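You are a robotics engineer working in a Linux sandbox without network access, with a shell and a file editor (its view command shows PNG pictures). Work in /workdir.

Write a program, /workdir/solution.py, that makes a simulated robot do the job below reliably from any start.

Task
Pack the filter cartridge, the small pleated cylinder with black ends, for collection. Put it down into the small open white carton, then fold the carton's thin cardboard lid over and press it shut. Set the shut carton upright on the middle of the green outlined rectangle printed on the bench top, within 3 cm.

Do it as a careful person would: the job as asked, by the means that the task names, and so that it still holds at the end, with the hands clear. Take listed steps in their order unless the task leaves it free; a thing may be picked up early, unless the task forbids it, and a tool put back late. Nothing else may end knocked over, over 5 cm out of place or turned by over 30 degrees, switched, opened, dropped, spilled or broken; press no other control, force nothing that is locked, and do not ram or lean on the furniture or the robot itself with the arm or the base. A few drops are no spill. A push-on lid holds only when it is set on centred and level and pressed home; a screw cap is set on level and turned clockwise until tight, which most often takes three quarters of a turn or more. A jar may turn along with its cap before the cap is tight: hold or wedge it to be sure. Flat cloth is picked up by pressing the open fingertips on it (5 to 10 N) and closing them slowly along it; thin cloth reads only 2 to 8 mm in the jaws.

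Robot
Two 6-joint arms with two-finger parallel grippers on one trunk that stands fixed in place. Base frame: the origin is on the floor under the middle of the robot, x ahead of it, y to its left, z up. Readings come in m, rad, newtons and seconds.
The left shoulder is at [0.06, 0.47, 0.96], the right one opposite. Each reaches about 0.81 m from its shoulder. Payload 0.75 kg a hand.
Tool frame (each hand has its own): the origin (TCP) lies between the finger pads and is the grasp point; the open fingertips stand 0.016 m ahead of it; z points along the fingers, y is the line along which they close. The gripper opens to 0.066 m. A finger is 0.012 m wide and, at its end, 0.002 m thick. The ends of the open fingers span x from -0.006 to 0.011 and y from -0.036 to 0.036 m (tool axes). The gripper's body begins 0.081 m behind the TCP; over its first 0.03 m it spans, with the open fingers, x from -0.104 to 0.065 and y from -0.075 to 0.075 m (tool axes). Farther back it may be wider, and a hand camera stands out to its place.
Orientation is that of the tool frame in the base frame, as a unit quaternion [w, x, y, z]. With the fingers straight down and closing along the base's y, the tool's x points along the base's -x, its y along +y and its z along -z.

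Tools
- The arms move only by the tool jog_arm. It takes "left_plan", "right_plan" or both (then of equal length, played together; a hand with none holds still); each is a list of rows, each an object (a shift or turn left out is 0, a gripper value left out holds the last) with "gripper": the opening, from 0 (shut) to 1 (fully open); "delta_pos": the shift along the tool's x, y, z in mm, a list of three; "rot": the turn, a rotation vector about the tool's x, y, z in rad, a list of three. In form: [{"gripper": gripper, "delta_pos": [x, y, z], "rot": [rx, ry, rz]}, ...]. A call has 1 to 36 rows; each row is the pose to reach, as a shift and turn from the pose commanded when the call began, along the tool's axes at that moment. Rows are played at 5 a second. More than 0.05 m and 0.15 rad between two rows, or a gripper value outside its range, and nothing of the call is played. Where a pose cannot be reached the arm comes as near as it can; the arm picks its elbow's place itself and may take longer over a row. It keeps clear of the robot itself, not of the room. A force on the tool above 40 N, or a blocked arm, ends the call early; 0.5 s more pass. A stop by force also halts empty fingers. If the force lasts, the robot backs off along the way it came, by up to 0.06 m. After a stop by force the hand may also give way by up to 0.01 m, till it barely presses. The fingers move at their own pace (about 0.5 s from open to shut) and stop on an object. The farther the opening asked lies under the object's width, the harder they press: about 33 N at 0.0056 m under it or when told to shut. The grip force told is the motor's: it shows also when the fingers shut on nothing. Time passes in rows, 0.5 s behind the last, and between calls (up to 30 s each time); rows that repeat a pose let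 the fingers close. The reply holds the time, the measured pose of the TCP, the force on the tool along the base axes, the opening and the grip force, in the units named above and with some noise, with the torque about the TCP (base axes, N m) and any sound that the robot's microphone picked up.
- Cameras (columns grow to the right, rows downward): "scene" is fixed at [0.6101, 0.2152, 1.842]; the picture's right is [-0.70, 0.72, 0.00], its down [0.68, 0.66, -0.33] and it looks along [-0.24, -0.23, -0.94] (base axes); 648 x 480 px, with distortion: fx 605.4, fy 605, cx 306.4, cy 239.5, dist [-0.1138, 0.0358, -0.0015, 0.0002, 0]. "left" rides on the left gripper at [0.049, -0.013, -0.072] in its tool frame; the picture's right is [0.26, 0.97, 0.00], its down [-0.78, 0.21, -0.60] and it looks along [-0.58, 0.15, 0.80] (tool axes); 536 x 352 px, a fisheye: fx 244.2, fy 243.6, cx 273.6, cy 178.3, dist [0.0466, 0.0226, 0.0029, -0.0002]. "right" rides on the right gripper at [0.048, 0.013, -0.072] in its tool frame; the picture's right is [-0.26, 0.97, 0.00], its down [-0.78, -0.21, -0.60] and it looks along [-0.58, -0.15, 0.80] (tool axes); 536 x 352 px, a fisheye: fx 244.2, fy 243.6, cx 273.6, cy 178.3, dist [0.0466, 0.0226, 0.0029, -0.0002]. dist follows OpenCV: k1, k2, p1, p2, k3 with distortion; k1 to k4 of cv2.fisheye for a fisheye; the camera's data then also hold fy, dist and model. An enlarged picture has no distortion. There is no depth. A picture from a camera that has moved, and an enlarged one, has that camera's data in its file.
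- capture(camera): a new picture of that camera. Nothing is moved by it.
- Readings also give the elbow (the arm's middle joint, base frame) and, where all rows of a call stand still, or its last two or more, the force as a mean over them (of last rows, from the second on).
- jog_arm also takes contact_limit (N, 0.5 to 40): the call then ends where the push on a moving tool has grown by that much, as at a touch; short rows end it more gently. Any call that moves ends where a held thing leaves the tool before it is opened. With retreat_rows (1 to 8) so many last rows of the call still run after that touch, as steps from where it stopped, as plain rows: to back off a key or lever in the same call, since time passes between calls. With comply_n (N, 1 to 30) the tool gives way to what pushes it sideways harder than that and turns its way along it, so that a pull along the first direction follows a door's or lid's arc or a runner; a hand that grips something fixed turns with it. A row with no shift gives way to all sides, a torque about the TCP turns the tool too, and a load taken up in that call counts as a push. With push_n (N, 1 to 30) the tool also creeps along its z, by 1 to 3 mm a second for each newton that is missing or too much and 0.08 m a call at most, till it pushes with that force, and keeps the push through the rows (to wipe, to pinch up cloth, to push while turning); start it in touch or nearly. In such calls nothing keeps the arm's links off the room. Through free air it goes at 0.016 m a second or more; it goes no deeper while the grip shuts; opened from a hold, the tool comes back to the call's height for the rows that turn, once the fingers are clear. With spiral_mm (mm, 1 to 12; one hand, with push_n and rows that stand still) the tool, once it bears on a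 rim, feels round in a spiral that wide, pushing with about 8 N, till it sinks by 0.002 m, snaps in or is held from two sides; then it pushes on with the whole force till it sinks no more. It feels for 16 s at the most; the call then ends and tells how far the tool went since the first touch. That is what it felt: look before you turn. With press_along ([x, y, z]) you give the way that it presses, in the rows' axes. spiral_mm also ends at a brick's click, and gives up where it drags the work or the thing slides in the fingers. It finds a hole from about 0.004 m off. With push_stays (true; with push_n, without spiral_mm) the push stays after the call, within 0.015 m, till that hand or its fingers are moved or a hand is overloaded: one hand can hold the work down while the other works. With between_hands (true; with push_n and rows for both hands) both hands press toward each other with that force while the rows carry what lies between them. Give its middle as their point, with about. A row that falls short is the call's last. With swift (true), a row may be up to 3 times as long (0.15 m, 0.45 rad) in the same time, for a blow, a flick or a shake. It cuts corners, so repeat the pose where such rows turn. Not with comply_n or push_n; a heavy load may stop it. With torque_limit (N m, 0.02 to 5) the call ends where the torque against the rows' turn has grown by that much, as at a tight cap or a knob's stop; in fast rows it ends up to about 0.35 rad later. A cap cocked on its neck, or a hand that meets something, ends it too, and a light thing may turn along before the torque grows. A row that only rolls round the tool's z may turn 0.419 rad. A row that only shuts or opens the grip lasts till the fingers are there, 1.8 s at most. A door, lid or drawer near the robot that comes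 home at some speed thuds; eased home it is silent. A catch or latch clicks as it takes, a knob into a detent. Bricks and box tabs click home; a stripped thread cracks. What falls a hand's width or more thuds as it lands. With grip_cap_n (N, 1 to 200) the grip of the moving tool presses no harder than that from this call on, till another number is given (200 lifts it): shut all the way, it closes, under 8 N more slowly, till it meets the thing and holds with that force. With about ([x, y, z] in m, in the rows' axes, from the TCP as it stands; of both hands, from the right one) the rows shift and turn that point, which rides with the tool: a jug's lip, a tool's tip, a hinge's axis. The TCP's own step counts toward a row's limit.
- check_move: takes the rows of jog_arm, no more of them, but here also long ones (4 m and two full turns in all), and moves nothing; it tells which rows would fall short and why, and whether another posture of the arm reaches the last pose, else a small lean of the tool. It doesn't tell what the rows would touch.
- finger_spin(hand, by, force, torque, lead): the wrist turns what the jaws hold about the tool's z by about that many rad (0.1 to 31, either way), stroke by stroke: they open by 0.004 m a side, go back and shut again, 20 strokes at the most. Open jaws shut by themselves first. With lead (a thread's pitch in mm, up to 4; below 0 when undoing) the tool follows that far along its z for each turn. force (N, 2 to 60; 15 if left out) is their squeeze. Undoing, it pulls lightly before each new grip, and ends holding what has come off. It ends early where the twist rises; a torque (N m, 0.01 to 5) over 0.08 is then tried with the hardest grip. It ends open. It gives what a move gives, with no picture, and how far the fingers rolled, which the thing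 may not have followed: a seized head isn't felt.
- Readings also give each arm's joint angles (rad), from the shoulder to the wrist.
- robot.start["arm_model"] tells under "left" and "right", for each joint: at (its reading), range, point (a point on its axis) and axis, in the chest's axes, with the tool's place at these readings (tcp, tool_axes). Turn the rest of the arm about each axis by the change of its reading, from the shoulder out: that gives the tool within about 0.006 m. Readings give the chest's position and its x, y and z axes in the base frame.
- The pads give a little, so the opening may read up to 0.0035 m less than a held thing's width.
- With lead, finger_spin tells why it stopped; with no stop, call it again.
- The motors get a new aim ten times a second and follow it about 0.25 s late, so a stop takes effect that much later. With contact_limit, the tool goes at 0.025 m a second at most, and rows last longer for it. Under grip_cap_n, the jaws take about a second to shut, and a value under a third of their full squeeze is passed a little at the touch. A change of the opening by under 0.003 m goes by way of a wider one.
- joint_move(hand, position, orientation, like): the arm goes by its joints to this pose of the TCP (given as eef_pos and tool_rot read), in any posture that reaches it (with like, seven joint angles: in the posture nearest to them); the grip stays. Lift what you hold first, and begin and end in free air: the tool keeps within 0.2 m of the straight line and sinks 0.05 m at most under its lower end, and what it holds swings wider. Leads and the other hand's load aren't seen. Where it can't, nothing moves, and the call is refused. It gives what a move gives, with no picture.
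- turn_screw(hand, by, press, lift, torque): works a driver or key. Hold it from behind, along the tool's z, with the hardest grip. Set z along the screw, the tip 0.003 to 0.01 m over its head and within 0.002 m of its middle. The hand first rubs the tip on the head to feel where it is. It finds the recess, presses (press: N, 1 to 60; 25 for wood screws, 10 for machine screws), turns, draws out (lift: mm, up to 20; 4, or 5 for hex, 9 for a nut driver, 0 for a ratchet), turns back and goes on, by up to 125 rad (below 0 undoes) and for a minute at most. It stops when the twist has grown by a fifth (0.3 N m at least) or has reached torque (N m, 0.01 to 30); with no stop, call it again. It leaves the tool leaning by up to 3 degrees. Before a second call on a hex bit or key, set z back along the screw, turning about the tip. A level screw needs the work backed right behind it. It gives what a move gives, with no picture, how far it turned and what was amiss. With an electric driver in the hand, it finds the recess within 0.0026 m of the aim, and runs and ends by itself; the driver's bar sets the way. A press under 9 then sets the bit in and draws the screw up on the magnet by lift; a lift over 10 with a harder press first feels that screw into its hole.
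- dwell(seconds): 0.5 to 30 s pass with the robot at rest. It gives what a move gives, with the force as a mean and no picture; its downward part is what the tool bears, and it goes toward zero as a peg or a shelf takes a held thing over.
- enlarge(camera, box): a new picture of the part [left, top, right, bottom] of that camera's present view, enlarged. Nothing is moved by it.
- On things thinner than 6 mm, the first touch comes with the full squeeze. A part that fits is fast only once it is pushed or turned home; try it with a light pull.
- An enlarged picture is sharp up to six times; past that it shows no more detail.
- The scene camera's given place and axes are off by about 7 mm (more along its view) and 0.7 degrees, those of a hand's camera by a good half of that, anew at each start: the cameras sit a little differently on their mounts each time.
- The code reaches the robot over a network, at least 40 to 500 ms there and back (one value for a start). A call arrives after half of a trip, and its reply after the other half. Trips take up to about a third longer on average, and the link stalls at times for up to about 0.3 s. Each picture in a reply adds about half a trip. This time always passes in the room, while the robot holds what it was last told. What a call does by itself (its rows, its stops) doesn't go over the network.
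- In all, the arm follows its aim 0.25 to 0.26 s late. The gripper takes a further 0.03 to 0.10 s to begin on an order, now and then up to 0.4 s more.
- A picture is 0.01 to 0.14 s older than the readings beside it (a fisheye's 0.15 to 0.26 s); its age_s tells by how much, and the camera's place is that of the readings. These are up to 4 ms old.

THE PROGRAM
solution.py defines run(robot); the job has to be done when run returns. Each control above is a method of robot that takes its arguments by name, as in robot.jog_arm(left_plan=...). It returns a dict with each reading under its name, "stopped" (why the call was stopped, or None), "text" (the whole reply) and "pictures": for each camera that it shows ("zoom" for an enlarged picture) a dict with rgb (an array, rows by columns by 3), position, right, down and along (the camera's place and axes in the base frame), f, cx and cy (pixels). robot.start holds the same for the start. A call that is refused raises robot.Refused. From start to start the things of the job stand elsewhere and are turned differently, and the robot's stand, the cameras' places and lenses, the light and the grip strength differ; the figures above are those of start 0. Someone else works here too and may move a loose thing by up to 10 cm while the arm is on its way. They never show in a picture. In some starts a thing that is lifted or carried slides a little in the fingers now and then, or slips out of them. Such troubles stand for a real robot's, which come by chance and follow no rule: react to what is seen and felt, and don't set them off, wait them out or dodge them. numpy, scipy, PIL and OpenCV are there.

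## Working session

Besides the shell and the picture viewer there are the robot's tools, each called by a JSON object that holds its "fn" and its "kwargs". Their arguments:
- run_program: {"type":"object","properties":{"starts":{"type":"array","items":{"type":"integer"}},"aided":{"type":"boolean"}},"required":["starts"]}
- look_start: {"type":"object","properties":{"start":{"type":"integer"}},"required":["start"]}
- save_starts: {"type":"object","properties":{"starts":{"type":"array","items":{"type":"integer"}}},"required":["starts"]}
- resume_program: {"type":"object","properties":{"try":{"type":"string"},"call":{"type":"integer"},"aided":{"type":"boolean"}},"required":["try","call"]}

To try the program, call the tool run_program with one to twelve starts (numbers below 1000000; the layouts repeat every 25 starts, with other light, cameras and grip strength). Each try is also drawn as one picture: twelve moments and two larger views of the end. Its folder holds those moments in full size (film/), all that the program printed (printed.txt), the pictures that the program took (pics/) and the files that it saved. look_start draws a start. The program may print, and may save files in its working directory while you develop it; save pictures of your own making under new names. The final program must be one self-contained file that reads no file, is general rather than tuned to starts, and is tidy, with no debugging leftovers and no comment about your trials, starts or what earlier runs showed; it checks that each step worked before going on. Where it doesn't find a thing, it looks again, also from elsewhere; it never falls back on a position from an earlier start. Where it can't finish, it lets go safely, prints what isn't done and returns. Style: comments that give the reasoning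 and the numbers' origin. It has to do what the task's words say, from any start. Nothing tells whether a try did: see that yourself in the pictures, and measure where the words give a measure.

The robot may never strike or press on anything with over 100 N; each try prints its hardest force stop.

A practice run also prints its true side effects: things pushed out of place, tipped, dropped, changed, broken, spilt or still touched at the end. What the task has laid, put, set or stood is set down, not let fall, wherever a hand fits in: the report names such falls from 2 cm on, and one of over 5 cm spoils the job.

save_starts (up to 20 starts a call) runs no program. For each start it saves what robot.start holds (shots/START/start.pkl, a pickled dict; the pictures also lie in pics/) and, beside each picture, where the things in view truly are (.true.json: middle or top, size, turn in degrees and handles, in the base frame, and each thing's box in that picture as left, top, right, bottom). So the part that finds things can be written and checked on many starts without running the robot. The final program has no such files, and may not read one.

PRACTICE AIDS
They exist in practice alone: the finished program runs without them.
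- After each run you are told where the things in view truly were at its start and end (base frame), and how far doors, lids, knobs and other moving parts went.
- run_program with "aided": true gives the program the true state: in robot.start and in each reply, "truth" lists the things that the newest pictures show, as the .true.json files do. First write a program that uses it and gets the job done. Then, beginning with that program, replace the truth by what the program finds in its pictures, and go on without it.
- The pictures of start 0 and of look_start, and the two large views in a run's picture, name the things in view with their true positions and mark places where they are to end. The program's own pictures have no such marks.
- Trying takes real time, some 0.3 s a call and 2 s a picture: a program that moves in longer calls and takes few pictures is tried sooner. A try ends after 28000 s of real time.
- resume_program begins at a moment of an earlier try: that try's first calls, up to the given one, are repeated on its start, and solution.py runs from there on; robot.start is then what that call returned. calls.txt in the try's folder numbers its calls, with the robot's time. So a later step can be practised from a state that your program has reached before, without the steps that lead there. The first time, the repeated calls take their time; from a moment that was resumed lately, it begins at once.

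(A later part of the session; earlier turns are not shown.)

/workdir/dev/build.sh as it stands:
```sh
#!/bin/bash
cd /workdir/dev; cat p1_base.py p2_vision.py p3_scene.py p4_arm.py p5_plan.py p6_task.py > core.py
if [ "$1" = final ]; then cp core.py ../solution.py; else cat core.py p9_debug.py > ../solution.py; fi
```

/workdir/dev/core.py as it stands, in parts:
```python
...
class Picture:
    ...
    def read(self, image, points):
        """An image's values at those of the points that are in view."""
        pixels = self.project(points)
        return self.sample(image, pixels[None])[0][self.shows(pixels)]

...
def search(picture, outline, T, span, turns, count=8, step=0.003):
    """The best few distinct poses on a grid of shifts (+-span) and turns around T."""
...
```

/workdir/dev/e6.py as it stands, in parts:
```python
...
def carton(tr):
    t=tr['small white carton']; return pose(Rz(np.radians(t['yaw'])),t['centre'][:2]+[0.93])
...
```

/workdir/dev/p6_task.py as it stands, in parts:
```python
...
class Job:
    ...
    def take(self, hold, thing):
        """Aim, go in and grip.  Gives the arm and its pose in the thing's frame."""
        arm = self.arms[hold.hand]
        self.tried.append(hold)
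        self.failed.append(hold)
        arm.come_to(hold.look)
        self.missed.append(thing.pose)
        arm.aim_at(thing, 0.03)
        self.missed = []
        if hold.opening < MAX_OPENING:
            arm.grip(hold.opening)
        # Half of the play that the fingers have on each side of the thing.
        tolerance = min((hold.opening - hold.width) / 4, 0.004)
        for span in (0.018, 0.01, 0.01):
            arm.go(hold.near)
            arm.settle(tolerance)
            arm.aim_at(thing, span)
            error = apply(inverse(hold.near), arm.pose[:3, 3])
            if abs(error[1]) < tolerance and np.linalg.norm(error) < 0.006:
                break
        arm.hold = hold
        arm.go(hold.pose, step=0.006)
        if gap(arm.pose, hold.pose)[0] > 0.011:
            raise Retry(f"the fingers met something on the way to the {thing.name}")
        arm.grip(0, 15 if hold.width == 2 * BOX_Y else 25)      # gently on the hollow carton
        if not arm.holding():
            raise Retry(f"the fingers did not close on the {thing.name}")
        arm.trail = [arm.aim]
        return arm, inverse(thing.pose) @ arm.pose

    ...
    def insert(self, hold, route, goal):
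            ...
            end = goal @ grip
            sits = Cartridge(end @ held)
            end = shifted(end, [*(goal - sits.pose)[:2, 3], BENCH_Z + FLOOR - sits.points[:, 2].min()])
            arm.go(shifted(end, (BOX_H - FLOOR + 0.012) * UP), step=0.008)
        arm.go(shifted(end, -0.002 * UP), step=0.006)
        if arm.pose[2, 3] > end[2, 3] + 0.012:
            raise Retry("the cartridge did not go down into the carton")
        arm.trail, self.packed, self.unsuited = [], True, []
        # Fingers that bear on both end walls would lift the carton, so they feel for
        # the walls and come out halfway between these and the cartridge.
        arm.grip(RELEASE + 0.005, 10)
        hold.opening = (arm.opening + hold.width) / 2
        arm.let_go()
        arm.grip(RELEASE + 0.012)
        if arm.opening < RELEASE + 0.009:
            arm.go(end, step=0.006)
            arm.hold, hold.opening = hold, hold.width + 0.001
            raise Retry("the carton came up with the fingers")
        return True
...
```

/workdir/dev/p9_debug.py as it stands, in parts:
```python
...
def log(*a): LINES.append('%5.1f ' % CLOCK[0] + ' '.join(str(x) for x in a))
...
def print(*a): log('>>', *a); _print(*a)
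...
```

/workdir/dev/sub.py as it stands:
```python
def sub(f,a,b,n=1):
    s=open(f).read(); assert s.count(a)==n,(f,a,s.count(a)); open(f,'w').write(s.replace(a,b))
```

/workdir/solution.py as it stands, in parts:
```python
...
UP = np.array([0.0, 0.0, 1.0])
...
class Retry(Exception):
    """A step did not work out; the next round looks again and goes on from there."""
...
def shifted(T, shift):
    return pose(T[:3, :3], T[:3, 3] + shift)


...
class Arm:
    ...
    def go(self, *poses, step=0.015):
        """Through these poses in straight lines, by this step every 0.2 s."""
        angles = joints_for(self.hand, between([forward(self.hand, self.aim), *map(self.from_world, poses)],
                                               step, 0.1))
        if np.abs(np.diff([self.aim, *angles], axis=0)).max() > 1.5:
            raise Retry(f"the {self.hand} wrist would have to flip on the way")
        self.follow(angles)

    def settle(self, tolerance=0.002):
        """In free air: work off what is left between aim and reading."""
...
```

```bash
cd /workdir/dev; cat p5_plan.py
```

```text
# -------------------------------------------------------------------- planning
THINGS_HEIGHT = 0.055           # taken for all that is on the bench map: the trays are 0.05
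MARGIN = 0.012                  # kept from other things wherever it can be
LOW, HIGH = 0.016, 0.076        # carrying heights: just off the bench, and over a carton's rim
YAWS = rad(np.arange(0, 360, 15))
NO_POINTS = np.empty((0, 3))


class Hold:
    """One way for a hand to take a thing: the tool's pose and the way in and out."""

    def __init__(self, hand, heading, tilt, tips, opening, width, back=0.0, up=0.03, cost=0.0):
        self.hand, self.opening, self.width, self.back, self.up, self.cost = hand, opening, width, back, up, cost
        self.pose = tips_at(tool_axes(heading, tilt), tips)
        self.near = self.clear_of(self.pose)
        # The first look is taken from farther off and steeply enough to see the thing's top.
        axes = tool_axes(heading, np.clip(tilt, -rad(35), rad(35)))
        self.look = drawn_in(hand, tips_at(axes, [*tips[:2], BENCH_Z + 0.03] - 0.125 * axes[:, 2]))

    def clear_of(self, T):
        """The pose from which the fingers go in to T, and to which they come out."""
        return shifted(T, self.up * UP - self.back * unit(T[:3, 2] * [1, 1, 0]))

    def adjoins(self, other):
        return self.hand == other.hand and gap(self.pose, other.pose)[0] < 0.04

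    def resembles(self, other):
        distance, angle = gap(self.pose, other.pose)
        return self.hand == other.hand and distance < 0.02 and angle < 0.45


def clamps(hand, T):
    """Across the carton's width from one end, flat enough to pass under the open lid."""
    return [Hold(hand, bearing(T[:3, 0]) + turn, rad(58), apply(T, [-0.024 * np.cos(turn), 0, 0.03]),
                 MAX_OPENING, 2 * BOX_Y, back=0.033, up=0.006, cost=0.4) for turn in (0, np.pi)]


def carton_holds(hand, carton):
    T, yaw = carton.pose, bearing(carton.pose[:3, 0])
    holds = clamps(hand, T)
    for turn in (0, np.pi):
        for tilt in rad([-45, -30, -15, 0, 15, 30, 45]):
            if carton.lid < 30:
                holds.append(Hold(hand, yaw + turn, tilt, apply(T, [0, 0, 0.034]), MAX_OPENING, 2 * BOX_Y, up=0.04))
                continue
            # The open carton is pinched by its front wall or an end wall, 0.017 below the rim.
            walls = [(0, x, -BOX_Y + WALL / 2) for x in (0, -0.012, 0.012, -0.026, 0.026)]
            walls += [(np.pi / 2, end * (BOX_X - WALL / 2), y) for end in (-1, 1) for y in (0, -0.008, 0.008)]
            holds += [Hold(hand, yaw + turn + along, tilt, apply(T, [x, y, 0.044]), 0.024, WALL, up=0.032,
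                           cost=4 * np.hypot(x, y) + 0.15 * abs(tilt)) for along, x, y in walls]
    return holds


def cartridge_holds(hand, cartridge):
    T = cartridge.pose
    if cartridge.standing:
        # By its top third, so that the fingers' thin ends are all that enters the carton.
        return [Hold(hand, heading, tilt, T[:3, 3] + CART_HALF * UP + tool_axes(heading, tilt) @ [-0.003, 0, TIP],
                     MAX_OPENING, 2 * CART_R, up=0.036, cost=0.2 * abs(tilt))
                for heading in YAWS for tilt in rad([-45, -30, -15, -8, 0, 10, 20, 30, 45])]
    # Taken aslant, a lying cartridge can be turned upright by tilting the other way.
    return [Hold(hand, bearing(T[:3, 2]) + turn, tilt, T[:3, 3] + tool_axes(bearing(T[:3, 2]) + turn, tilt)[:, 2] * 0.008,
                 MAX_OPENING, 2 * CART_R, up=0.04)
            for turn in (0, np.pi) for tilt in rad([-55, -45, -35, -15, 0, 15, 35, 45, 55])]


def standing_on(spots):
    return np.array([pose(rot_z(yaw), spot + CART_HALF * UP) for spot in spots for yaw in YAWS]).reshape(-1, 4, 4)


def in_tool_frames(poses, points):
    return (points - poses[:, None, :3, 3]) @ poses[:, :3, :3]


def from_frames(poses, points):
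    return points @ np.swapaxes(poses[:, :3, :3], 1, 2) + poses[:, None, :3, 3]


def room_from(points, poses, opening):
    """The least distance between these points and a hand at any of these poses."""
    return distance_to_hand(in_tool_frames(np.array(poses), points), opening).min(initial=1.0)


def room_over(bench, points):
    return np.maximum(points[..., 2] - BENCH_Z - THINGS_HEIGHT, bench.at(bench.to_things, points) - 0.003).min()


def hand_room(bench, others, poses, opening):
    """The room that a hand has at these poses: from the map, from other points, from the bench."""
    points = from_frames(np.array(poses), hand_points(opening))
    if points[..., 2].min() < BENCH_Z + 0.005:
        return -1.0
    return min(room_over(bench, points), room_from(others, poses, opening))


def load_room(bench, others, poses, thing):
    """The same for a carried thing at these poses of its own."""
    return min(room_over(bench, from_frames(poses, box_points(*thing.body, 0.03))),
               thing.distance(in_tool_frames(poses, others)).min(initial=1.0))


def unbroken(hand, poses):
    """Whether the arm can run through these closely spaced poses."""
    return np.isfinite(strain(hand, poses)).all() and np.abs(np.diff(joints_for(hand, poses), axis=0)).max() < 0.9


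def in_sight(hold, others):
    """Whether the hand's camera will see past these points to where the fingertips are to go."""
    lines = np.linspace([apply(T, CAMERA) for T in (hold.look, hold.near)], apply(hold.pose, TIP * UP), 20)
    return np.linalg.norm(lines.reshape(-1, 1, 3) - others, axis=2).min(initial=1.0) > 0.015


def usable(holds, bench, own, others):
    """The holds that the arms can aim and reach without touching anything, with strain added to their cost."""
    kept = []
    for hold in holds:
        effort = strain(hold.hand, np.array([hold.pose, hold.near])).max()
        if np.isinf(effort) or not in_sight(hold, others):
            continue
        approach = between([hold.look, hold.look, hold.near], 0.03, 0.2)
        entry = between([hold.near, hold.near, hold.pose], 0.012, 0.2)
        if not unbroken(hold.hand, approach) or room_from(own, entry, hold.opening) < 0.0015:
            continue
        # Before the first look the hand may be 0.02 m off, so it needs more room there.
        room = min(hand_room(bench, others, entry, hold.opening),
                   hand_room(bench, np.vstack([own, others]), approach[:1], MAX_OPENING) - 0.012,
                   hand_room(bench, others, approach, hold.opening))
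        if room > 0.002 and room_from(own, approach, hold.opening) > 0.0015:
            hold.cost += effort + max(0, 1 - room / (1.5 * MARGIN))
            kept.append(hold)
    return kept


def detours(a, b, around):
    """Level ways from a to b as two waypoints each: straight, then round a thing, the shortest first."""
    yield (a + b) / 2, (a + b) / 2
    yield b, b
    if around is not None:
        inner, outer = (around * [1, 1, 0] + ring(radius, a[2], 12) for radius in (0.11, 0.15))
        for ways in (zip(inner, inner), [(outer[(i + k) % 12], inner[i]) for i in range(12) for k in (-2, 2)]):
            yield from sorted(ways, key=lambda way: np.linalg.norm(np.diff([a, *way, b], axis=0), axis=1).sum())[:8]


def routes(start, goal, heights, around):
    """Ways to carry a thing from one pose to another, as closely spaced poses of the thing.

    It is lifted to the first height and rises to the second at the last waypoint.  On the
    way it is turned about the vertical, either way round, and about its own y to stand it up."""
    turn = wrap(bearing(goal[:3, 1]) - bearing(start[:3, 1]))
    tip = vector_of(start[:3, :3].T @ rot_z(-turn) @ goal[:3, :3])
    a, b = start[:3, 3], goal[:3, 3]
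    low, high = np.outer(heights, UP)
    for first, last in detours(a, b, around):
        places = np.array([a + low, first + low, last + low, last + high, b + high])
        turned = np.array([0, 0, 0, 0, 1] if first is b else [0, 0.5, 0.75, 0.75, 1])
        for spin in (turn, turn - np.copysign(2 * np.pi, turn)):
            marks = np.cumsum([0, *np.maximum(np.linalg.norm(np.diff(places, axis=0), axis=1) / 0.02,
                                              np.diff(turned) * (abs(spin) + np.linalg.norm(tip)) / 0.2) + 1e-6])
            at = np.union1d(marks, np.arange(0, marks[-1]))
            chain = np.array([np.interp(at, marks, column) for column in (*places.T, turned)]).T
            yield np.array([pose(rot_z(part * spin) @ start[:3, :3] @ rot_of(part * tip), place)
                            for *place, part in chain])


def plan_carry(bench, thing, holds, goals, costs, other, height, into=False):
    """The cheapest (hold, route, goal) that takes a thing to one of these goals, or None.

    With into, the goals lie within the other thing, which is the carton."""
    if not holds or not len(goals):
        return None
    others = NO_POINTS if other is None else other.points
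    around = None if other is None else other.pose[:3, 3]
    heights = (height, HIGH if into else height)
    grips = [inverse(thing.pose) @ hold.pose for hold in holds]
    lifted = goals + pose(np.eye(3), max(heights[1], 0.035) * UP) - np.eye(4)
    table = []
    for hold, grip in zip(holds, grips):
        roll = np.abs(joints_for(hold.hand, goals @ grip) - joints_for(hold.hand, hold.pose))[:, 3:].sum(axis=1)
        table.append(costs + hold.cost + 0.08 * roll
                     + np.maximum(strain(hold.hand, goals @ grip), strain(hold.hand, lifted @ grip)))
    table, pairs = np.array(table), []
    for h, g in zip(*np.unravel_index(np.argsort(table, axis=None), table.shape)):
        if np.isinf(table[h, g]) or len(pairs) == 400:
            break
        hold, end = holds[h], goals[g] @ grips[h]
        leaving = [end, shifted(end, 0.06 * UP) if into else hold.clear_of(end)]
        if hand_room(bench, others, leaving, RELEASE if into else hold.opening) > (0.003 if into else MARGIN):
            pairs.append((hold, grips[h], goals[g]))
    # The best pairs are much alike, so a spread of the later ones is tried too.
    for hold, grip, goal in pairs[:12] + pairs[12::1 + len(pairs) // 25]:
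        # A thing that stands close to another may leave with no more room than it has.
        start = shifted(thing.pose, height * UP)[None]
        least = min(MARGIN, load_room(bench, others, start, thing), hand_room(bench, others, start @ grip, hold.width))
        for route in routes(thing.pose, goal, heights, around):
            if (load_room(bench, others, route, thing) > least - 0.001 and unbroken(hold.hand, route @ grip)
                    and hand_room(bench, others, route @ grip, hold.width) > least - 0.001):
                return hold, route, goal
    return None


# ------------------------------------------------------ where the carton should stand
RELEASE = 0.041                 # opening that frees the cartridge and still fits in the carton
FOLD_STYLES = ((-112, 45), (-125, 45), (-100, 45), (-112, 55), (-125, 55))


def fold_pose(style, lid, off=0.0):
    """The shut left fingers on the lid's outside, 0.05 from the hinge, in the carton frame.

    Wide open, the lid's edge rides on the fingers' flank, so the tips keep farther off."""
    off += np.interp(lid, [0, 50, 90, 130, 150], [0.003, 0.004, 0.005, 0.012, 0.015])
    return tips_at(tool_axes(*rad(style)), apply(lid_frame(lid), [0.003, -0.05, off]))


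def fold_path(style, lid):
    """Poses in the carton frame: to look from, 0.03 short of the lid, and along its arc."""
    lid = max(lid, 45)
    short = shifted(fold_pose(style, lid), 0.03 * lid_frame(min(lid, 90))[:3, 2])
    arc = [fold_pose(style, angle) for angle in np.linspace(lid, 0, 1 + int(lid / 6))]
    return np.array([shifted(short, -0.06 * short[:3, 2]), short, *arc])


def plan_fold(bench, carton, clamp):
    """The left hand's best path for shutting the carton in this clamp, as (cost, path)."""
    holder = apply(clamp.pose, hand_points(clamp.width))
    options = [(np.inf, None)]
    for rank, style in enumerate(FOLD_STYLES):
        path = carton.pose @ fold_path(style, carton.lid)
        if unbroken("left", path) and hand_room(bench, holder, path, 0) > MARGIN:
            options.append((clamp.cost + strain("left", path).max() + 0.1 * rank, path))
    return min(options, key=lambda option: option[0])


def fold_costs(bench, poses, lid):
    """How well each of these carton poses would suit the folding."""
    clamp = clamps("right", np.eye(4))[0]
    right = np.max([strain("right", poses @ T) for T in (clamp.pose, clamp.near)], axis=0)
    # A carton that is drawn by one wall may land 8 degrees askew, which should still do.
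    right += np.max([strain("right", poses @ pose(rot_z(turn), 0) @ clamp.near) for turn in rad([-8, 8])],
                    axis=0).clip(max=1.5) / 2
    left = np.min([np.max([strain("left", poses @ T) for T in fold_path(style, lid)[[0, 1, 5, -1]]], axis=0)
                   for style in FOLD_STYLES[:2]], axis=0)
    # The right hand's camera hangs low behind the clamped end.
    behind = bench.at(bench.to_things, from_frames(poses, np.array([[-0.09, 0, 0], [-0.15, 0, 0]]))).min(axis=1)
    return np.where(behind > 0.05, right + left, np.inf)


def pack_costs(poses, lid, cartridge, holds):
    """The same for putting the cartridge in, with one of these holds on it."""
    inside = Carton(np.eye(4), lid).points
    costs, cheapest = np.full(len(poses), np.inf), {}
    for hold in sorted(holds, key=lambda hold: -hold.cost):
        cheapest[hold.hand, round(hold.pose[2, 0], 2)] = hold
    for hold in cheapest.values():
        grip = pose(rot_z(-bearing(hold.pose[:3, 1])), 0) @ shifted(hold.pose, -cartridge.pose[:3, 3])
        for yaw in YAWS:
            put = pose(rot_z(yaw), (FLOOR + CART_HALF) * UP) @ grip
            if room_from(inside, [put, shifted(put, 0.06 * UP)], RELEASE) > 0.004:
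                effort = strain(hold.hand, poses @ shifted(put, HIGH * UP))
                # Over 0.5 the arm is within 0.012 m of a limit, and the carton may land that far off.
                costs = np.minimum(costs, hold.cost + effort + (effort > 0.5))
    # The way in is long if the lid stands between.
    costs += 1.5 * np.maximum(np.sum(unit(cartridge.pose[:3, 3] - poses[:, :3, 3]) * poses[:, :3, 1], axis=1) - 0.3, 0)
    # Carton and lid must leave the hand room to fetch the cartridge.
    apart = np.linalg.norm(from_frames(poses, np.array([[0, 0, 0], [0, 0.04, 0]]))[..., :2]
                           - cartridge.pose[:2, 3], axis=2).min(axis=1)
    return np.where(apart > 0.11, costs + 10 * np.maximum(0.14 - apart, 0), np.inf)
```

View /workdir/runs/025_start24/film.png

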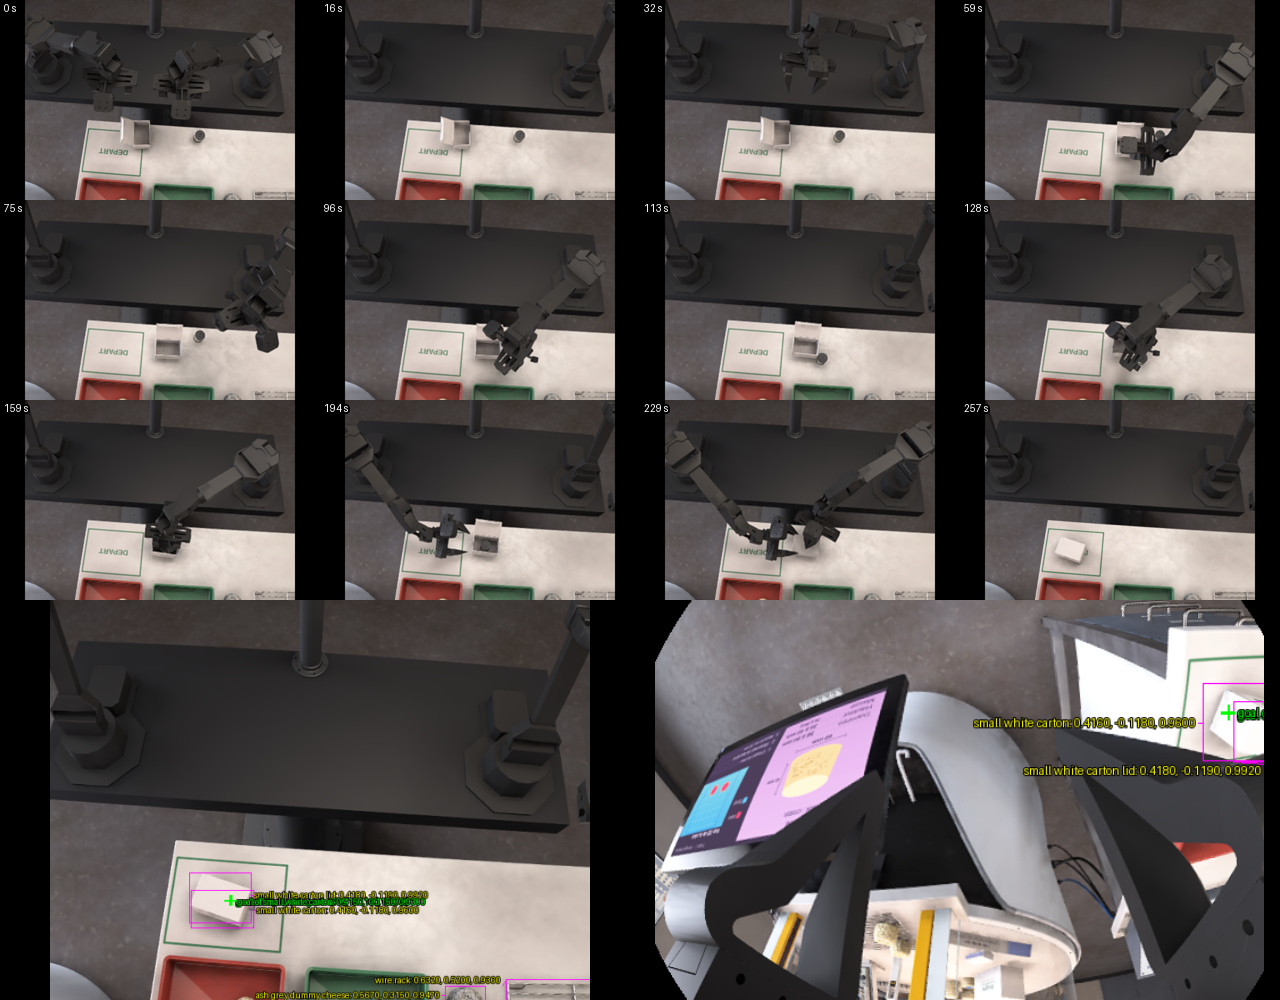

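```bash
cd /workdir/dev; cat ../runs/025_start24/printed.txt | tail -30; ls ../runs/025_start24/pics; cat p8_drop.py; cat p9_debug.py; cat ev.sh
```

```text
{'kind': 'drop', 'widths': [0.036], 'range': (0.8, 1.0), 'at': 0.8435813427897201}
Moving the carton with the left hand.
Putting the cartridge in with the left hand.
Looking again: made-up drop.
Putting the cartridge in with the left hand.
Looking again: the carton came up with the fingers.
Folding the lid over.
Setting the carton on the rectangle.
Done: the shut carton stands 3 mm from the rectangle's middle.
000_left.json
000_left.png
000_right.json
000_right.png
000_scene.json
000_scene.png
003_scene.json
003_scene.png
008_right.json
008_right.png
009_right.json
009_right.png
010_zoom.json
010_zoom.png
014_scene.json
014_scene.png
015_zoom.json
015_zoom.png
017_zoom.json
017_zoom.png
022_left.json
022_left.png
023_left.json
023_left.png
024_zoom.json
024_zoom.png
029_left.json
029_left.png
030_zoom.json
030_zoom.png
035_left.json
035_left.png
036_zoom.json
036_zoom.png
049_scene.json
049_scene.png
050_zoom.json
050_zoom.png
051_zoom.json
051_zoom.png
056_left.json
056_left.png
057_zoom.json
057_zoom.png
061_left.json
061_left.png
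062_zoom.json
062_zoom.png
080_scene.json
080_scene.png
081_zoom.json
081_zoom.png
082_zoom.json
082_zoom.png
083_zoom.json
083_zoom.png
088_left.json
088_left.png
089_zoom.json
089_zoom.png
095_left.json
095_left.png
096_zoom.json
096_zoom.png
102_left.json
102_left.png
103_zoom.json
103_zoom.png
104_zoom.json
104_zoom.png
107_left.json
107_left.png
108_zoom.json
108_zoom.png
109_zoom.json
109_zoom.png
126_scene.json
126_scene.png
127_zoom.json
127_zoom.png
128_zoom.json
128_zoom.png
132_right.json
132_right.png
133_zoom.json
133_zoom.png
139_right.json
139_right.png
140_zoom.json
140_zoom.png
147_right.json
147_right.png
148_zoom.json
148_zoom.png
155_left.json
155_left.png
156_zoom.json
156_zoom.png
164_right.json
164_right.png
165_zoom.json
165_zoom.png
176_scene.json
176_scene.png
177_zoom.json
177_zoom.png

# practice harness: one made-up mishap per run
_go, _aim_at = Arm.go, Arm.aim_at
MISHAP = {}
def _go2(arm, *poses, **k):
    if MISHAP.get('kind') in ('drop', 'stop') and arm.trail and len(poses) > 5 and arm.hold.width in MISHAP['widths'] and (arm.hold.width != 2 * CART_R or poses[-1][2, 3] > BENCH_Z + 0.1):
        kind = MISHAP.pop('kind'); n = max(2, min(len(poses), int(round(len(poses) * MISHAP['at']))))
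        log('  ! MISHAP', kind, n, len(poses))
        _go(arm, *poses[:n], **k)
        if kind == 'drop':
            arm.grip(arm.hold.width + 0.006); arm.grip(0)
        arm.aim, arm.way = arm.q, np.zeros(6)
        raise Retry('made-up ' + kind)
    return _go(arm, *poses, **k)
def _aim2(arm, thing, span, view=None):
    if MISHAP.get('kind') == 'aside' and arm.trail:
        MISHAP.pop('kind'); raise Retry('made-up miss')
    return _aim_at(arm, thing, span, view)
Arm.go, Arm.aim_at = _go2, _aim2
_run2 = run
def run(robot):
    key = round(robot.start['pictures']['scene']['f'] * 1e3 + robot.start['pictures']['scene']['cx'] * 1e2)
    rng = np.random.default_rng(key)
    MISHAP.update(CASES[key % len(CASES)]); MISHAP.setdefault('at', rng.uniform(*MISHAP.get('range', (0.3, 1))))
    print(str(MISHAP))
    _run2(robot)


# ---- development hooks
import pickle, time
DBG = []; TRUTH = {}; CLOCK = [0]
np.set_printoptions(linewidth=200, suppress=True, precision=1)
def _draw(pic, items, label, W=330, H=250):
    im = pic.rgb.astype(np.uint8).copy(); im[pic.blocked > 0] = im[pic.blocked > 0] // 4 * 3 + np.array([0, 0, 50], np.uint8)
    k = min(W / im.shape[1], H / im.shape[0]); im = cv2.resize(im, None, fx=k, fy=k, interpolation=cv2.INTER_AREA)
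    for o, T in items:
        for u, v in (place_outline(pic, o, T)[1] + .5) * k - .5:
            if 0 <= u < im.shape[1] - 1 and 0 <= v < im.shape[0] - 1: im[int(round(v)), int(round(u))] = (255, 0, 0)
    o = np.zeros((H, W, 3), np.uint8); o[:im.shape[0], :im.shape[1]] = im[:H, :W]
    cv2.putText(o, f'{len(DBG)} {label}', (4, 14), 0, 0.45, (255, 0, 255), 1, 16); DBG.append(o)
LAST = {}; LINES = []
def log(*a): LINES.append('%5.1f ' % CLOCK[0] + ' '.join(str(x) for x in a))
_print = print
def print(*a): log('>>', *a); _print(*a)
_best_fit = best_fit
def best_fit(picture, outline, *a):
    r = _best_fit(picture, outline, *a); LAST['fit'] = (picture, outline, *r); return r
REC = []
def rec(kind, p, **k):
    REC.append(dict(kind=kind, n=len(DBG) - 1, png=cv2.imencode('.png', p.rgb.astype(np.uint8))[1], blocked=cv2.imencode('.png', p.blocked)[1], focal=p.focal, centre=p.centre, axes=p.axes, eye=p.eye, **k))
_fit_lid = fit_lid
def fit_lid(picture, *a):
    c = _fit_lid(picture, *a); s = carton_proof(picture, c); _draw(picture, [(c.outline, c.pose)], 'lid %d %.2f' % (c.lid, s)); log('fit_lid', len(DBG) - 1, c.lid, '%.2f' % s); return c
_fit_cartridge = fit_cartridge
def fit_cartridge(picture, m, span, floor, *a):
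    s, c = _fit_cartridge(picture, m, span, floor, *a); _draw(picture, [(c.outline, c.pose)], 'cart %.2f' % s)
    log('fit_cart', len(DBG) - 1, 'inside' if floor > BENCH_Z else 'bench', c.standing, '%.2f %.2f' % (s, looks_like_cartridge(picture, c.pose))); return s, c
def _wrap(cls, name, after, static=False):
    f = getattr(cls, name)
    def g(*a, **k):
        ok = False; r = None
        try: r = f(*a, **k); ok = True; return r
        finally: after(ok, r, *a, **k)
    setattr(cls, name, staticmethod(g) if static else g)
def _aim(ok, r, arm, thing, span, view=None):
    p, o, s, T = LAST['fit']; _draw(p, [(o, T)], f'{arm.hand} {thing.name} %.2f' % s)
    rec('aim', p, hand=arm.hand, name=thing.name, pose=thing.pose, lid=getattr(thing, 'lid', None), span=span, reading=arm.reading, found=T, ok=ok, score=s, after=arm.pose, holding=bool(arm.trail))
    log('aim', len(DBG) - 1, arm.hand, thing.name, ok, '%.2f' % s, 'd', (T - thing.pose)[:3, 3] * 1e3, 'shift', arm.shift * 1e3, 'twist', np.degrees(vector_of(arm.twist)))
_wrap(Arm, 'aim_at', _aim)
_wrap(Arm, 'find_lens', lambda ok, r, arm: log('lens', arm.hand, '%.2f' % LAST['fit'][2], arm.lens[:3, 3] * 1e3))
def _err(tag):
    return lambda ok, r, arm, *a, **k: log(tag, arm.hand, 'at', arm.pose[:3, 3] * 1e3, 'err', (arm.pose - arm.goal)[:3, 3] * 1e3, 'F', LAST.get(arm.hand), 'op %.1f' % (arm.opening * 1e3), 'click' * arm.clicked)
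for n in ('go', 'settle', 'grip'): _wrap(Arm, n, _err(n))
def _hand(ok, r, arm, view, grip):
    p, o, s, T = LAST['fit']; _draw(p, [(o, T)], 'in hand %.2f' % s); D = r @ grip
    rec('hand', p, tool=arm.pose, grip=grip, found=T, score=s)
    log('in_hand', len(DBG) - 1, '%.2f' % s, (r - inverse(grip))[:3, 3] * 1e3, np.degrees(vector_of(D[:3, :3])))
_wrap(Job, 'in_hand', _hand, True)
_wrap(Job, 'take_bearings', lambda ok, r, job: log('BEARINGS', job.mark[:3, 3] * 1e3, 'corr', job.correction[:3, 3] * 1e3))
def _survey(ok, r, job):
    if r: log('SURVEY carton', job.carton.pose[:2, 3] * 1e3, '%.0f' % np.degrees(bearing(job.carton.pose[:3, 0])), job.carton.lid, 'cart', job.cartridge.pose[:2, 3] * 1e3, job.cartridge.standing, 'packed', job.packed, 'shut', job.shut, 'mark', job.mark[:2, 3] * 1e3, TRUTH or '')
_wrap(Job, 'survey', _survey)
_plan_carry = plan_carry
def plan_carry(bench, thing, holds, goals, *a, **k):
    t = time.time(); r = _plan_carry(bench, thing, holds, goals, *a, **k)
    log('plan', thing.name, len(holds), len(goals), '%.1fs' % (time.time() - t), r and (r[0].hand, 'w%.0f' % (r[0].width * 1e3), 'tilt %.0f' % np.degrees(np.arcsin(-r[0].pose[2, 0])), 'cost %.1f' % r[0].cost, 'to', r[2][:2, 3] * 1e3, '%.0f' % np.degrees(bearing(r[2][:3, 1]) - np.pi / 2), 'n', len(r[1]), 'h %.0f' % ((r[1][0] - thing.pose)[2, 3] * 1e3)))
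    return r
class _Spy:
    def __init__(s, robot): s._r = robot
    def __getattr__(s, n):
        f = getattr(s._r, n)
        if n in ('start', 'Refused'): return f
        def g(**k):
            r = f(**k); CLOCK[0] = r.get('t', CLOCK[0])
            for h in HANDS:
                if h + '_contact_force' in r: LAST[h] = np.round(r[h + '_contact_force']).astype(int)
            extra = [l for l in r['text'].split('\n') if not l.startswith(('t:', 'left', 'right', 'chest')) and l.strip()]
            if n in ('jog_arm', 'joint_move', 'dwell') and (extra or r['stopped']): log('  !', n, r['stopped'], extra)
            for t in r.get('truth', []):
                if 'top' not in t and ('carton' in t['name'] or 'filter' in t['name']): TRUTH[t['name'][-6:]] = t.get('now', (t['centre'], t.get('yaw'), t.get('tilt')))
            return r
        return g
_run = run
def run(robot):
    try: _run(_Spy(robot))
    finally:
        open('log.txt', 'w').write('\n'.join(LINES) + '\n'); pickle.dump(DBG, open('dbg.pkl', 'wb')); pickle.dump(REC, open('rec.pkl', 'wb'))
#!/bin/bash
# compact event view of runs
for d in ../runs/$1; do echo "== $(basename $d)"; python3 - $d <<'P'
import sys,re
out=[]
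for l in open(sys.argv[1]+'/log.txt'):
    w=l.replace('[',' ').replace(']',' ').split()
    if len(w)<2: continue
    if w[1]=='aim': out.append(f"{w[2]}{w[3][0]}{'K' if w[4]=='cartridge' else 'C'}{'' if w[5]=='True' else '!!'} {w[6][1:]} d"+','.join('%.0f'%float(x) for x in w[8:11]))
    elif w[1]=='in_hand': out.append(f"{w[2]}H {w[3][1:]} "+','.join('%.0f'%float(x) for x in w[4:10]))
    elif w[1]=='!': out.append('click' if 'click' in l and 'None' in l else l.strip()[:200])
    elif w[1]=='lens': out.append('lens'+w[3][1:])
    elif w[1]=='fit_lid': out.append(f"{w[2]}L{w[3]} {w[4][1:]}")
    elif w[1]=='fit_cart': out.append(f"{w[2]}{w[3][0]}{'' if w[4]=='True' else 'ly'} {w[5][1:]}")
    elif w[1]=='>>': out.append('\n '+w[0]+' '+(' '.join(w[2:]) if w[2] in('Looking','Not') else ' '.join(w[2:5]))+':')
print(' | '.join(out).replace(': |',':').replace('| \n','\n'))
P
done
```

```bash
cd /workdir/dev; cat > t36.py <<'E'
import glob,re,sys
def nums(l): return [float(x) for x in re.findall(r'-?\d+\.?\d*', l)]
for d in sorted(glob.glob('../runs/0*')):
    if d.split('/')[-1][:3] < sys.argv[1]: continue
    try: L=open(d+'/log.txt').read().split('\n')
    except: continue
    for i,l in enumerate(L):
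        if 'Putting the cartridge' in l:
            tilt=re.search(r"tilt (-?\d+)",L[i-1]); 
            j=i+1
            while j<len(L) and '>>' not in L[j]: j+=1
            seg=L[i+1:j]
            g=[s for s in seg if ' grip ' in s]
            if len(g)<4: continue
            k=seg.index(g[0]); pre=nums(seg[k-1]); a=nums(g[0]); b=nums(g[1]); c=nums(g[2]); e=nums(g[3]); dn=nums(seg[seg.index(g[1])-1])
            print(d.split('/')[-1], 'tilt',tilt and tilt.group(1),'pre dz %.1f grip dz %.1f | down z %.1f dz %.1f | feel op %.1f t %.1f z %.1f | rel op %.1f z %.1f | test %.1f'%(pre[6],a[6],dn[3],dn[6],b[10],b[0]-dn[0],b[3],c[10],c[3],e[10]))
E
python t36.py 018
```

```text
018_start66 tilt 0 pre dz -3.0 grip dz -5.2 | down z 976.4 dz 6.9 | feel op 41.8 t 1.3 z 973.3 | rel op 42.2 z 1169.3 | test 43.2
020_start52 tilt -15 pre dz -1.5 grip dz -2.6 | down z 973.4 dz -3.2 | feel op 45.5 t 1.3 z 972.4 | rel op 40.5 z 970.8 | test 52.5
020_start54 tilt -15 pre dz -0.9 grip dz -2.8 | down z 974.7 dz 1.7 | feel op 46.6 t 1.7 z 974.6 | rel op 41.5 z 974.5 | test 52.6
020_start56 tilt -15 pre dz -1.8 grip dz -4.8 | down z 974.7 dz 3.9 | feel op 45.6 t 1.3 z 973.0 | rel op 40.5 z 973.0 | test 52.7
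020_start58 tilt 0 pre dz -1.8 grip dz -2.6 | down z 974.6 dz 0.7 | feel op 45.5 t 2.4 z 974.9 | rel op 40.6 z 975.0 | test 52.5
020_start59 tilt -15 pre dz -1.2 grip dz -2.7 | down z 974.1 dz 0.7 | feel op 46.5 t 1.5 z 973.2 | rel op 40.9 z 971.3 | test 53.1
020_start60 tilt -15 pre dz -0.3 grip dz -2.5 | down z 978.2 dz 5.1 | feel op 44.6 t 1.3 z 976.9 | rel op 40.5 z 975.9 | test 53.2
020_start61 tilt -15 pre dz 0.1 grip dz -1.4 | down z 978.8 dz 4.2 | feel op 46.7 t 2.5 z 979.3 | rel op 41.7 z 979.2 | test 52.6
020_start62 tilt -8 pre dz -1.2 grip dz -4.4 | down z 973.0 dz 0.3 | feel op 45.6 t 1.1 z 970.5 | rel op 40.6 z 970.2 | test 52.5
020_start63 tilt 0 pre dz -1.3 grip dz -4.1 | down z 973.1 dz -0.6 | feel op 45.4 t 1.3 z 972.4 | rel op 40.5 z 971.0 | test 53.5
020_start66 tilt 0 pre dz -4.0 grip dz -4.8 | down z 974.5 dz 2.6 | feel op 43.2 t 1.4 z 972.3 | rel op 39.4 z 969.9 | test 53.3
020_start67 tilt -15 pre dz -0.3 grip dz -2.7 | down z 973.6 dz 0.7 | feel op 45.2 t 1.3 z 972.1 | rel op 40.2 z 969.9 | test 53.0
020_start72 tilt -15 pre dz -0.2 grip dz -2.6 | down z 974.3 dz 1.0 | feel op 45.5 t 1.4 z 971.9 | rel op 40.6 z 971.6 | test 52.5
021_start110 tilt -15 pre dz -0.9 grip dz -2.2 | down z 975.3 dz 1.8 | feel op 45.4 t 1.4 z 972.2 | rel op 38.3 z 969.7 | test 52.6
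021_start135 tilt -8 pre dz -1.2 grip dz -1.9 | down z 977.3 dz 2.5 | feel op 46.5 t 1.3 z 975.5 | rel op 41.6 z 975.2 | test 52.5
021_start76 tilt -15 pre dz -0.0 grip dz -3.2 | down z 973.5 dz 1.5 | feel op 45.4 t 1.3 z 972.0 | rel op 42.1 z 968.0 | test 52.9
021_start77 tilt -15 pre dz -0.5 grip dz -1.0 | down z 978.4 dz 1.3 | feel op 46.3 t 1.3 z 974.7 | rel op 41.4 z 973.8 | test 53.4
021_start82 tilt -15 pre dz -0.2 grip dz -2.9 | down z 973.1 dz 1.1 | feel op 45.2 t 1.3 z 971.7 | rel op 39.4 z 969.1 | test 53.1
021_start85 tilt -15 pre dz -0.5 grip dz -1.2 | down z 975.5 dz 0.3 | feel op 46.4 t 1.1 z 972.1 | rel op 41.3 z 971.4 | test 53.4
021_start91 tilt 20 pre dz -1.1 grip dz -2.7 | down z 977.4 dz 2.9 | feel op 46.7 t 1.4 z 976.7 | rel op 41.6 z 975.7 | test 52.4
021_start93 tilt -15 pre dz -0.1 grip dz -1.8 | down z 975.9 dz 1.6 | feel op 45.9 t 2.1 z 975.9 | rel op 40.7 z 975.9 | test 52.5
021_start94 tilt -15 pre dz -0.3 grip dz -1.8 | down z 975.4 dz 0.6 | feel op 46.6 t 2.1 z 975.4 | rel op 41.8 z 975.4 | test 52.8
021_start96 tilt 0 pre dz -0.9 grip dz -1.1 | down z 976.7 dz 1.0 | feel op 45.6 t 1.2 z 975.7 | rel op 40.8 z 974.0 | test 52.8
021_start99 tilt -15 pre dz 1.2 grip dz -2.0 | down z 974.7 dz 1.2 | feel op 44.6 t 1.1 z 971.8 | rel op 40.5 z 970.6 | test 52.7
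023_start104 tilt -15 pre dz -0.4 grip dz -3.5 | down z 974.0 dz 1.3 | feel op 46.6 t 1.6 z 973.8 | rel op 41.6 z 973.7 | test 52.6
023_start118 tilt -15 pre dz -0.2 grip dz -2.2 | down z 981.5 dz 4.4 | feel op 46.5 t 2.0 z 981.8 | rel op 41.7 z 981.9 | test 52.6
023_start122 tilt -15 pre dz -0.7 grip dz -2.6 | down z 974.8 dz 0.2 | feel op 46.4 t 1.2 z 972.7 | rel op 41.5 z 971.1 | test 53.4
023_start135 tilt -15 pre dz -0.4 grip dz -1.3 | down z 977.2 dz 2.0 | feel op 45.5 t 1.4 z 974.7 | rel op 40.6 z 971.6 | test 52.5
023_start60 tilt -8 pre dz -0.0 grip dz -2.2 | down z 975.3 dz 0.9 | feel op 45.9 t 1.4 z 972.3 | rel op 40.8 z 971.8 | test 52.9
023_start98 tilt -15 pre dz -0.4 grip dz -2.9 | down z 974.6 dz 0.8 | feel op 46.5 t 1.6 z 974.3 | rel op 41.6 z 973.8 | test 52.6Traceback (most recent call last):
  File "/workdir/dev/t36.py", line 16, in <module>
    print(d.split('/')[-1], 'tilt',tilt and tilt.group(1),'pre dz %.1f grip dz %.1f | down z %.1f dz %.1f | feel op %.1f t %.1f z %.1f | rel op %.1f z %.1f | test %.1f'%(pre[6],a[6],dn[3],dn[6],b[10],b[0]-dn[0],b[3],c[10],c[3],e[10]))
                                                                                                                                                                                      ~~^^^
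IndexError: list index out of range
```

```bash
cd /workdir/dev; python - <<'E'
from sub import sub
sub('p6_task.py','''            raise Retry(f"the fingers met something on the way to the {thing.name}")
''','''            raise Retry(f"the fingers met something on the way to the {thing.name}")
        arm.settle(0.004)
''')
sub('p6_task.py','''        # Fingers that bear on both end walls would lift the carton, so they feel for
        # the walls and come out halfway between these and the cartridge.
        arm.grip''','''        # Fingers wedged between the end walls would lift the carton.  So the arm stops pressing
        # down, and they feel for the walls and come out halfway between these and the cartridge.
        arm.go(shifted(end, 0.002 * UP))
        arm.grip''')
E
./build.sh; cat p8_drop.py >> ../solution.py; echo "CASES=[dict(kind='aside')]" >> ../solution.py; cat build.sh
```

```text
#!/bin/bash
cd /workdir/dev; cat p1_base.py p2_vision.py p3_scene.py p4_arm.py p5_plan.py p6_task.py > core.py
if [ "$1" = final ]; then cp core.py ../solution.py; else cat core.py p9_debug.py > ../solution.py; fi
```

{"fn": "run_program", "kwargs": {"starts": [24,3,16,10], "aided": true}}

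```text
start 24: the program ran to its end; ended at 250 s after 150 calls; force stops 0; side effects: none; picture: runs/026_start24/film.png
truly, at the start (base frame, m): filter cartridge middle [0.341, 0.195, 0.955], turned -159.0 degrees; small white carton top [0.351, -0.015, 0.934], turned -175.0 degrees; small white carton lid middle [0.355, -0.065, 1.016], turned to 130.0 degrees (shut 0.0, open 150.0); small white carton middle [0.351, -0.015, 0.96], turned -175.0 degrees; green pick-up mark top [0.415, -0.115, 0.93], turned -90.0 degrees; pass tray middle [0.597, 0.14, 0.955], turned -90.0 degrees; reject tray middle [0.597, -0.1, 0.955], turned -90.0 degrees; undersized dummy cheese middle [0.597, -0.06, 0.947], turned -90.0 degrees; round dummy cheese middle [0.607, 0.185, 0.954], turned -90.0 degrees; top right drawer middle [0.479, 0.055, 0.798], slid to 0.0 (shut 0.0, open 0.38); ash grey dummy cheese middle [0.567, 0.315, 0.947], turned -90.0 degrees
truly, at the end (base frame, m): small white carton top [0.416, -0.116, 0.934], turned 76.0 degrees; small white carton lid middle [0.417, -0.116, 0.992], turned to -0.0 degrees (shut 0.0, open 150.0); small white carton middle [0.416, -0.116, 0.96], turned 76.0 degrees; green pick-up mark top [0.415, -0.115, 0.93], turned -90.0 degrees; round dummy cheese middle [0.582, 0.59, 0.963], turned -90.0 degrees; ash grey dummy cheese middle [0.567, 0.315, 0.947], turned -90.0 degrees; wire rack middle [0.632, 0.52, 0.936], turned -89.0 degrees
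truly, parts that move: small white carton lid turns from 0 (shut) to 150 (open) degrees: 130 at the start, -0 to 130.1 on the way, -0 at the end; top right drawer slides from 0 (shut) to 380 (open) mm: 0 at the start, 0 to 0 on the way, 0 at the end; second right drawer slides from 0 (shut) to 380 (open) mm: 0 at the start, 0 to 0 on the way, 0 at the end
{'kind': 'aside', 'at': 0.45253469976402033}
Moving the carton with the left hand.
Putting the cartridge in with the left hand.
Looking again: made-up miss.
Putting the cartridge in with the left hand.
Folding the lid over.
Setting the carton on the rectangle.
Done: the shut carton stands 1 mm from the rectangle's middle.

start 3: the program ran to its end; ended at 236 s after 157 calls; force stops 0; side effects: none; picture: runs/026_start3/film.png
truly, at the start (base frame, m): filter cartridge middle [0.552, 0.32, 0.955], turned -120.0 degrees; small white carton top [0.517, 0.084, 0.934], turned 60.0 degrees; small white carton lid middle [0.473, 0.109, 1.016], turned to 130.0 degrees (shut 0.0, open 150.0); small white carton middle [0.517, 0.084, 0.96], turned 60.0 degrees; green pick-up mark top [0.415, -0.015, 0.93], turned -90.0 degrees; top right drawer middle [0.479, 0.155, 0.798], slid to 0.0 (shut 0.0, open 0.38); pass tray middle [0.685, 0.24, 0.955], turned -90.0 degrees; round dummy cheese middle [0.695, 0.285, 0.954], turned -90.0 degrees
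truly, at the end (base frame, m): small white carton top [0.418, -0.015, 0.934], turned 90.0 degrees; small white carton lid middle [0.42, -0.015, 0.992], turned to -0.0 degrees (shut 0.0, open 150.0); small white carton middle [0.418, -0.015, 0.96], turned 90.0 degrees; green pick-up mark top [0.415, -0.015, 0.93], turned -90.0 degrees; ash grey dummy cheese middle [0.655, 0.415, 0.947], turned -90.0 degrees
truly, parts that move: small white carton lid turns from 0 (shut) to 150 (open) degrees: 130 at the start, -0 to 130.3 on the way, -0 at the end; top right drawer slides from 0 (shut) to 380 (open) mm: 0 at the start, 0 to 0 on the way, 0 at the end; second right drawer slides from 0 (shut) to 380 (open) mm: 0 at the start, 0 to 0 on the way, 0 at the end; main switch turns from 0 (shut) to 90 (open) degrees: 90 at the start, 90 to 90 on the way, 90 at the end; cell lamp switch turns from 0 (shut) to 90 (open) degrees: 90 at the start, 90 to 90 on the way, 90 at the end
{'kind': 'aside', 'at': 0.8986093107508653}
Moving the carton with the right hand.
Putting the cartridge in with the left hand.
Looking again: made-up miss.
Putting the cartridge in with the left hand.
Folding the lid over.
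Setting the carton on the rectangle.
Done: the shut carton stands 3 mm from the rectangle's middle.

start 16: the program ran to its end; ended at 261 s after 176 calls; force stops 0; side effects: none; picture: runs/026_start16/film.png
truly, at the start (base frame, m): filter cartridge middle [0.397, 0.133, 0.955], turned 79.0 degrees; small white carton top [0.466, 0.034, 0.934], turned -171.0 degrees; small white carton lid middle [0.474, -0.016, 1.016], turned to 130.0 degrees (shut 0.0, open 150.0); small white carton middle [0.466, 0.034, 0.96], turned -171.0 degrees; green pick-up mark top [0.415, -0.115, 0.93], turned -90.0 degrees; ash grey dummy cheese middle [0.573, 0.315, 0.947], turned -90.0 degrees; round dummy cheese middle [0.613, 0.185, 0.954], turned -90.0 degrees; pass tray middle [0.603, 0.14, 0.955], turned -90.0 degrees; reject tray middle [0.603, -0.1, 0.955], turned -90.0 degrees; undersized dummy cheese middle [0.603, -0.06, 0.947], turned -90.0 degrees; top right drawer middle [0.479, 0.055, 0.798], slid to 0.0 (shut 0.0, open 0.38)
truly, at the end (base frame, m): small white carton top [0.415, -0.116, 0.934], turned 91.0 degrees; small white carton lid middle [0.417, -0.116, 0.992], turned to -0.0 degrees (shut 0.0, open 150.0); small white carton middle [0.415, -0.116, 0.96], turned 91.0 degrees; green pick-up mark top [0.415, -0.115, 0.93], turned -90.0 degrees; round dummy cheese middle [0.588, 0.59, 0.963], turned -90.0 degrees; ash grey dummy cheese middle [0.573, 0.315, 0.947], turned -90.0 degrees; wire rack middle [0.638, 0.52, 0.936], turned -89.0 degrees; tall white dummy cheese middle [0.563, 0.74, 0.959], turned -90.0 degrees
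truly, parts that move: small white carton lid turns from 0 (shut) to 150 (open) degrees: 130 at the start, -0 to 131.4 on the way, -0 at the end; top right drawer slides from 0 (shut) to 380 (open) mm: 0 at the start, 0 to 0 on the way, 0 at the end; second right drawer slides from 0 (shut) to 380 (open) mm: 0 at the start, 0 to 0 on the way, 0 at the end
{'kind': 'aside', 'at': 0.45253469976402033}
Moving the carton with the left hand.
Putting the cartridge in with the left hand.
Looking again: made-up miss.
Moving the carton with the left hand.
Putting the cartridge in with the left hand.
Folding the lid over.
Setting the carton on the rectangle.
Done: the shut carton stands 1 mm from the rectangle's middle.

start 10: the program ran to its end; ended at 333 s after 243 calls; force stops 0; side effects: none; picture: runs/026_start10/film.png
truly, at the start (base frame, m): filter cartridge middle [0.454, 0.163, 0.955], turned -58.0 degrees; small white carton top [0.449, -0.057, 0.934], turned 62.0 degrees; small white carton lid middle [0.404, -0.034, 1.016], turned to 130.0 degrees (shut 0.0, open 150.0); small white carton middle [0.449, -0.057, 0.96], turned 62.0 degrees; green pick-up mark top [0.515, -0.215, 0.93], turned -90.0 degrees
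truly, at the end (base frame, m): small white carton lid middle [0.511, -0.222, 0.992], turned to -0.0 degrees (shut 0.0, open 150.0); small white carton middle [0.511, -0.22, 0.96], turned -1.0 degrees
truly, parts that move: small white carton lid turns from 0 (shut) to 150 (open) degrees: 130 at the start, -0 to 130.2 on the way, -0 at the end; top right drawer slides from 0 (shut) to 380 (open) mm: 0 at the start, 0 to 0 on the way, 0 at the end; second right drawer slides from 0 (shut) to 380 (open) mm: 0 at the start, 0 to 0 on the way, 0 at the end
{'kind': 'aside', 'at': 0.45253469976402033}
Moving the carton with the right hand.
Moving the carton with the left hand.
Putting the cartridge in with the left hand.
Looking again: the left hand does not find the cartridge where it was.
Putting the cartridge in with the left hand.
Looking again: made-up miss.
Putting the cartridge in with the left hand.
Moving the carton with the left hand.
Folding the lid over.
Setting the carton on the rectangle.
Done: the shut carton stands 10 mm from the rectangle's middle.
```

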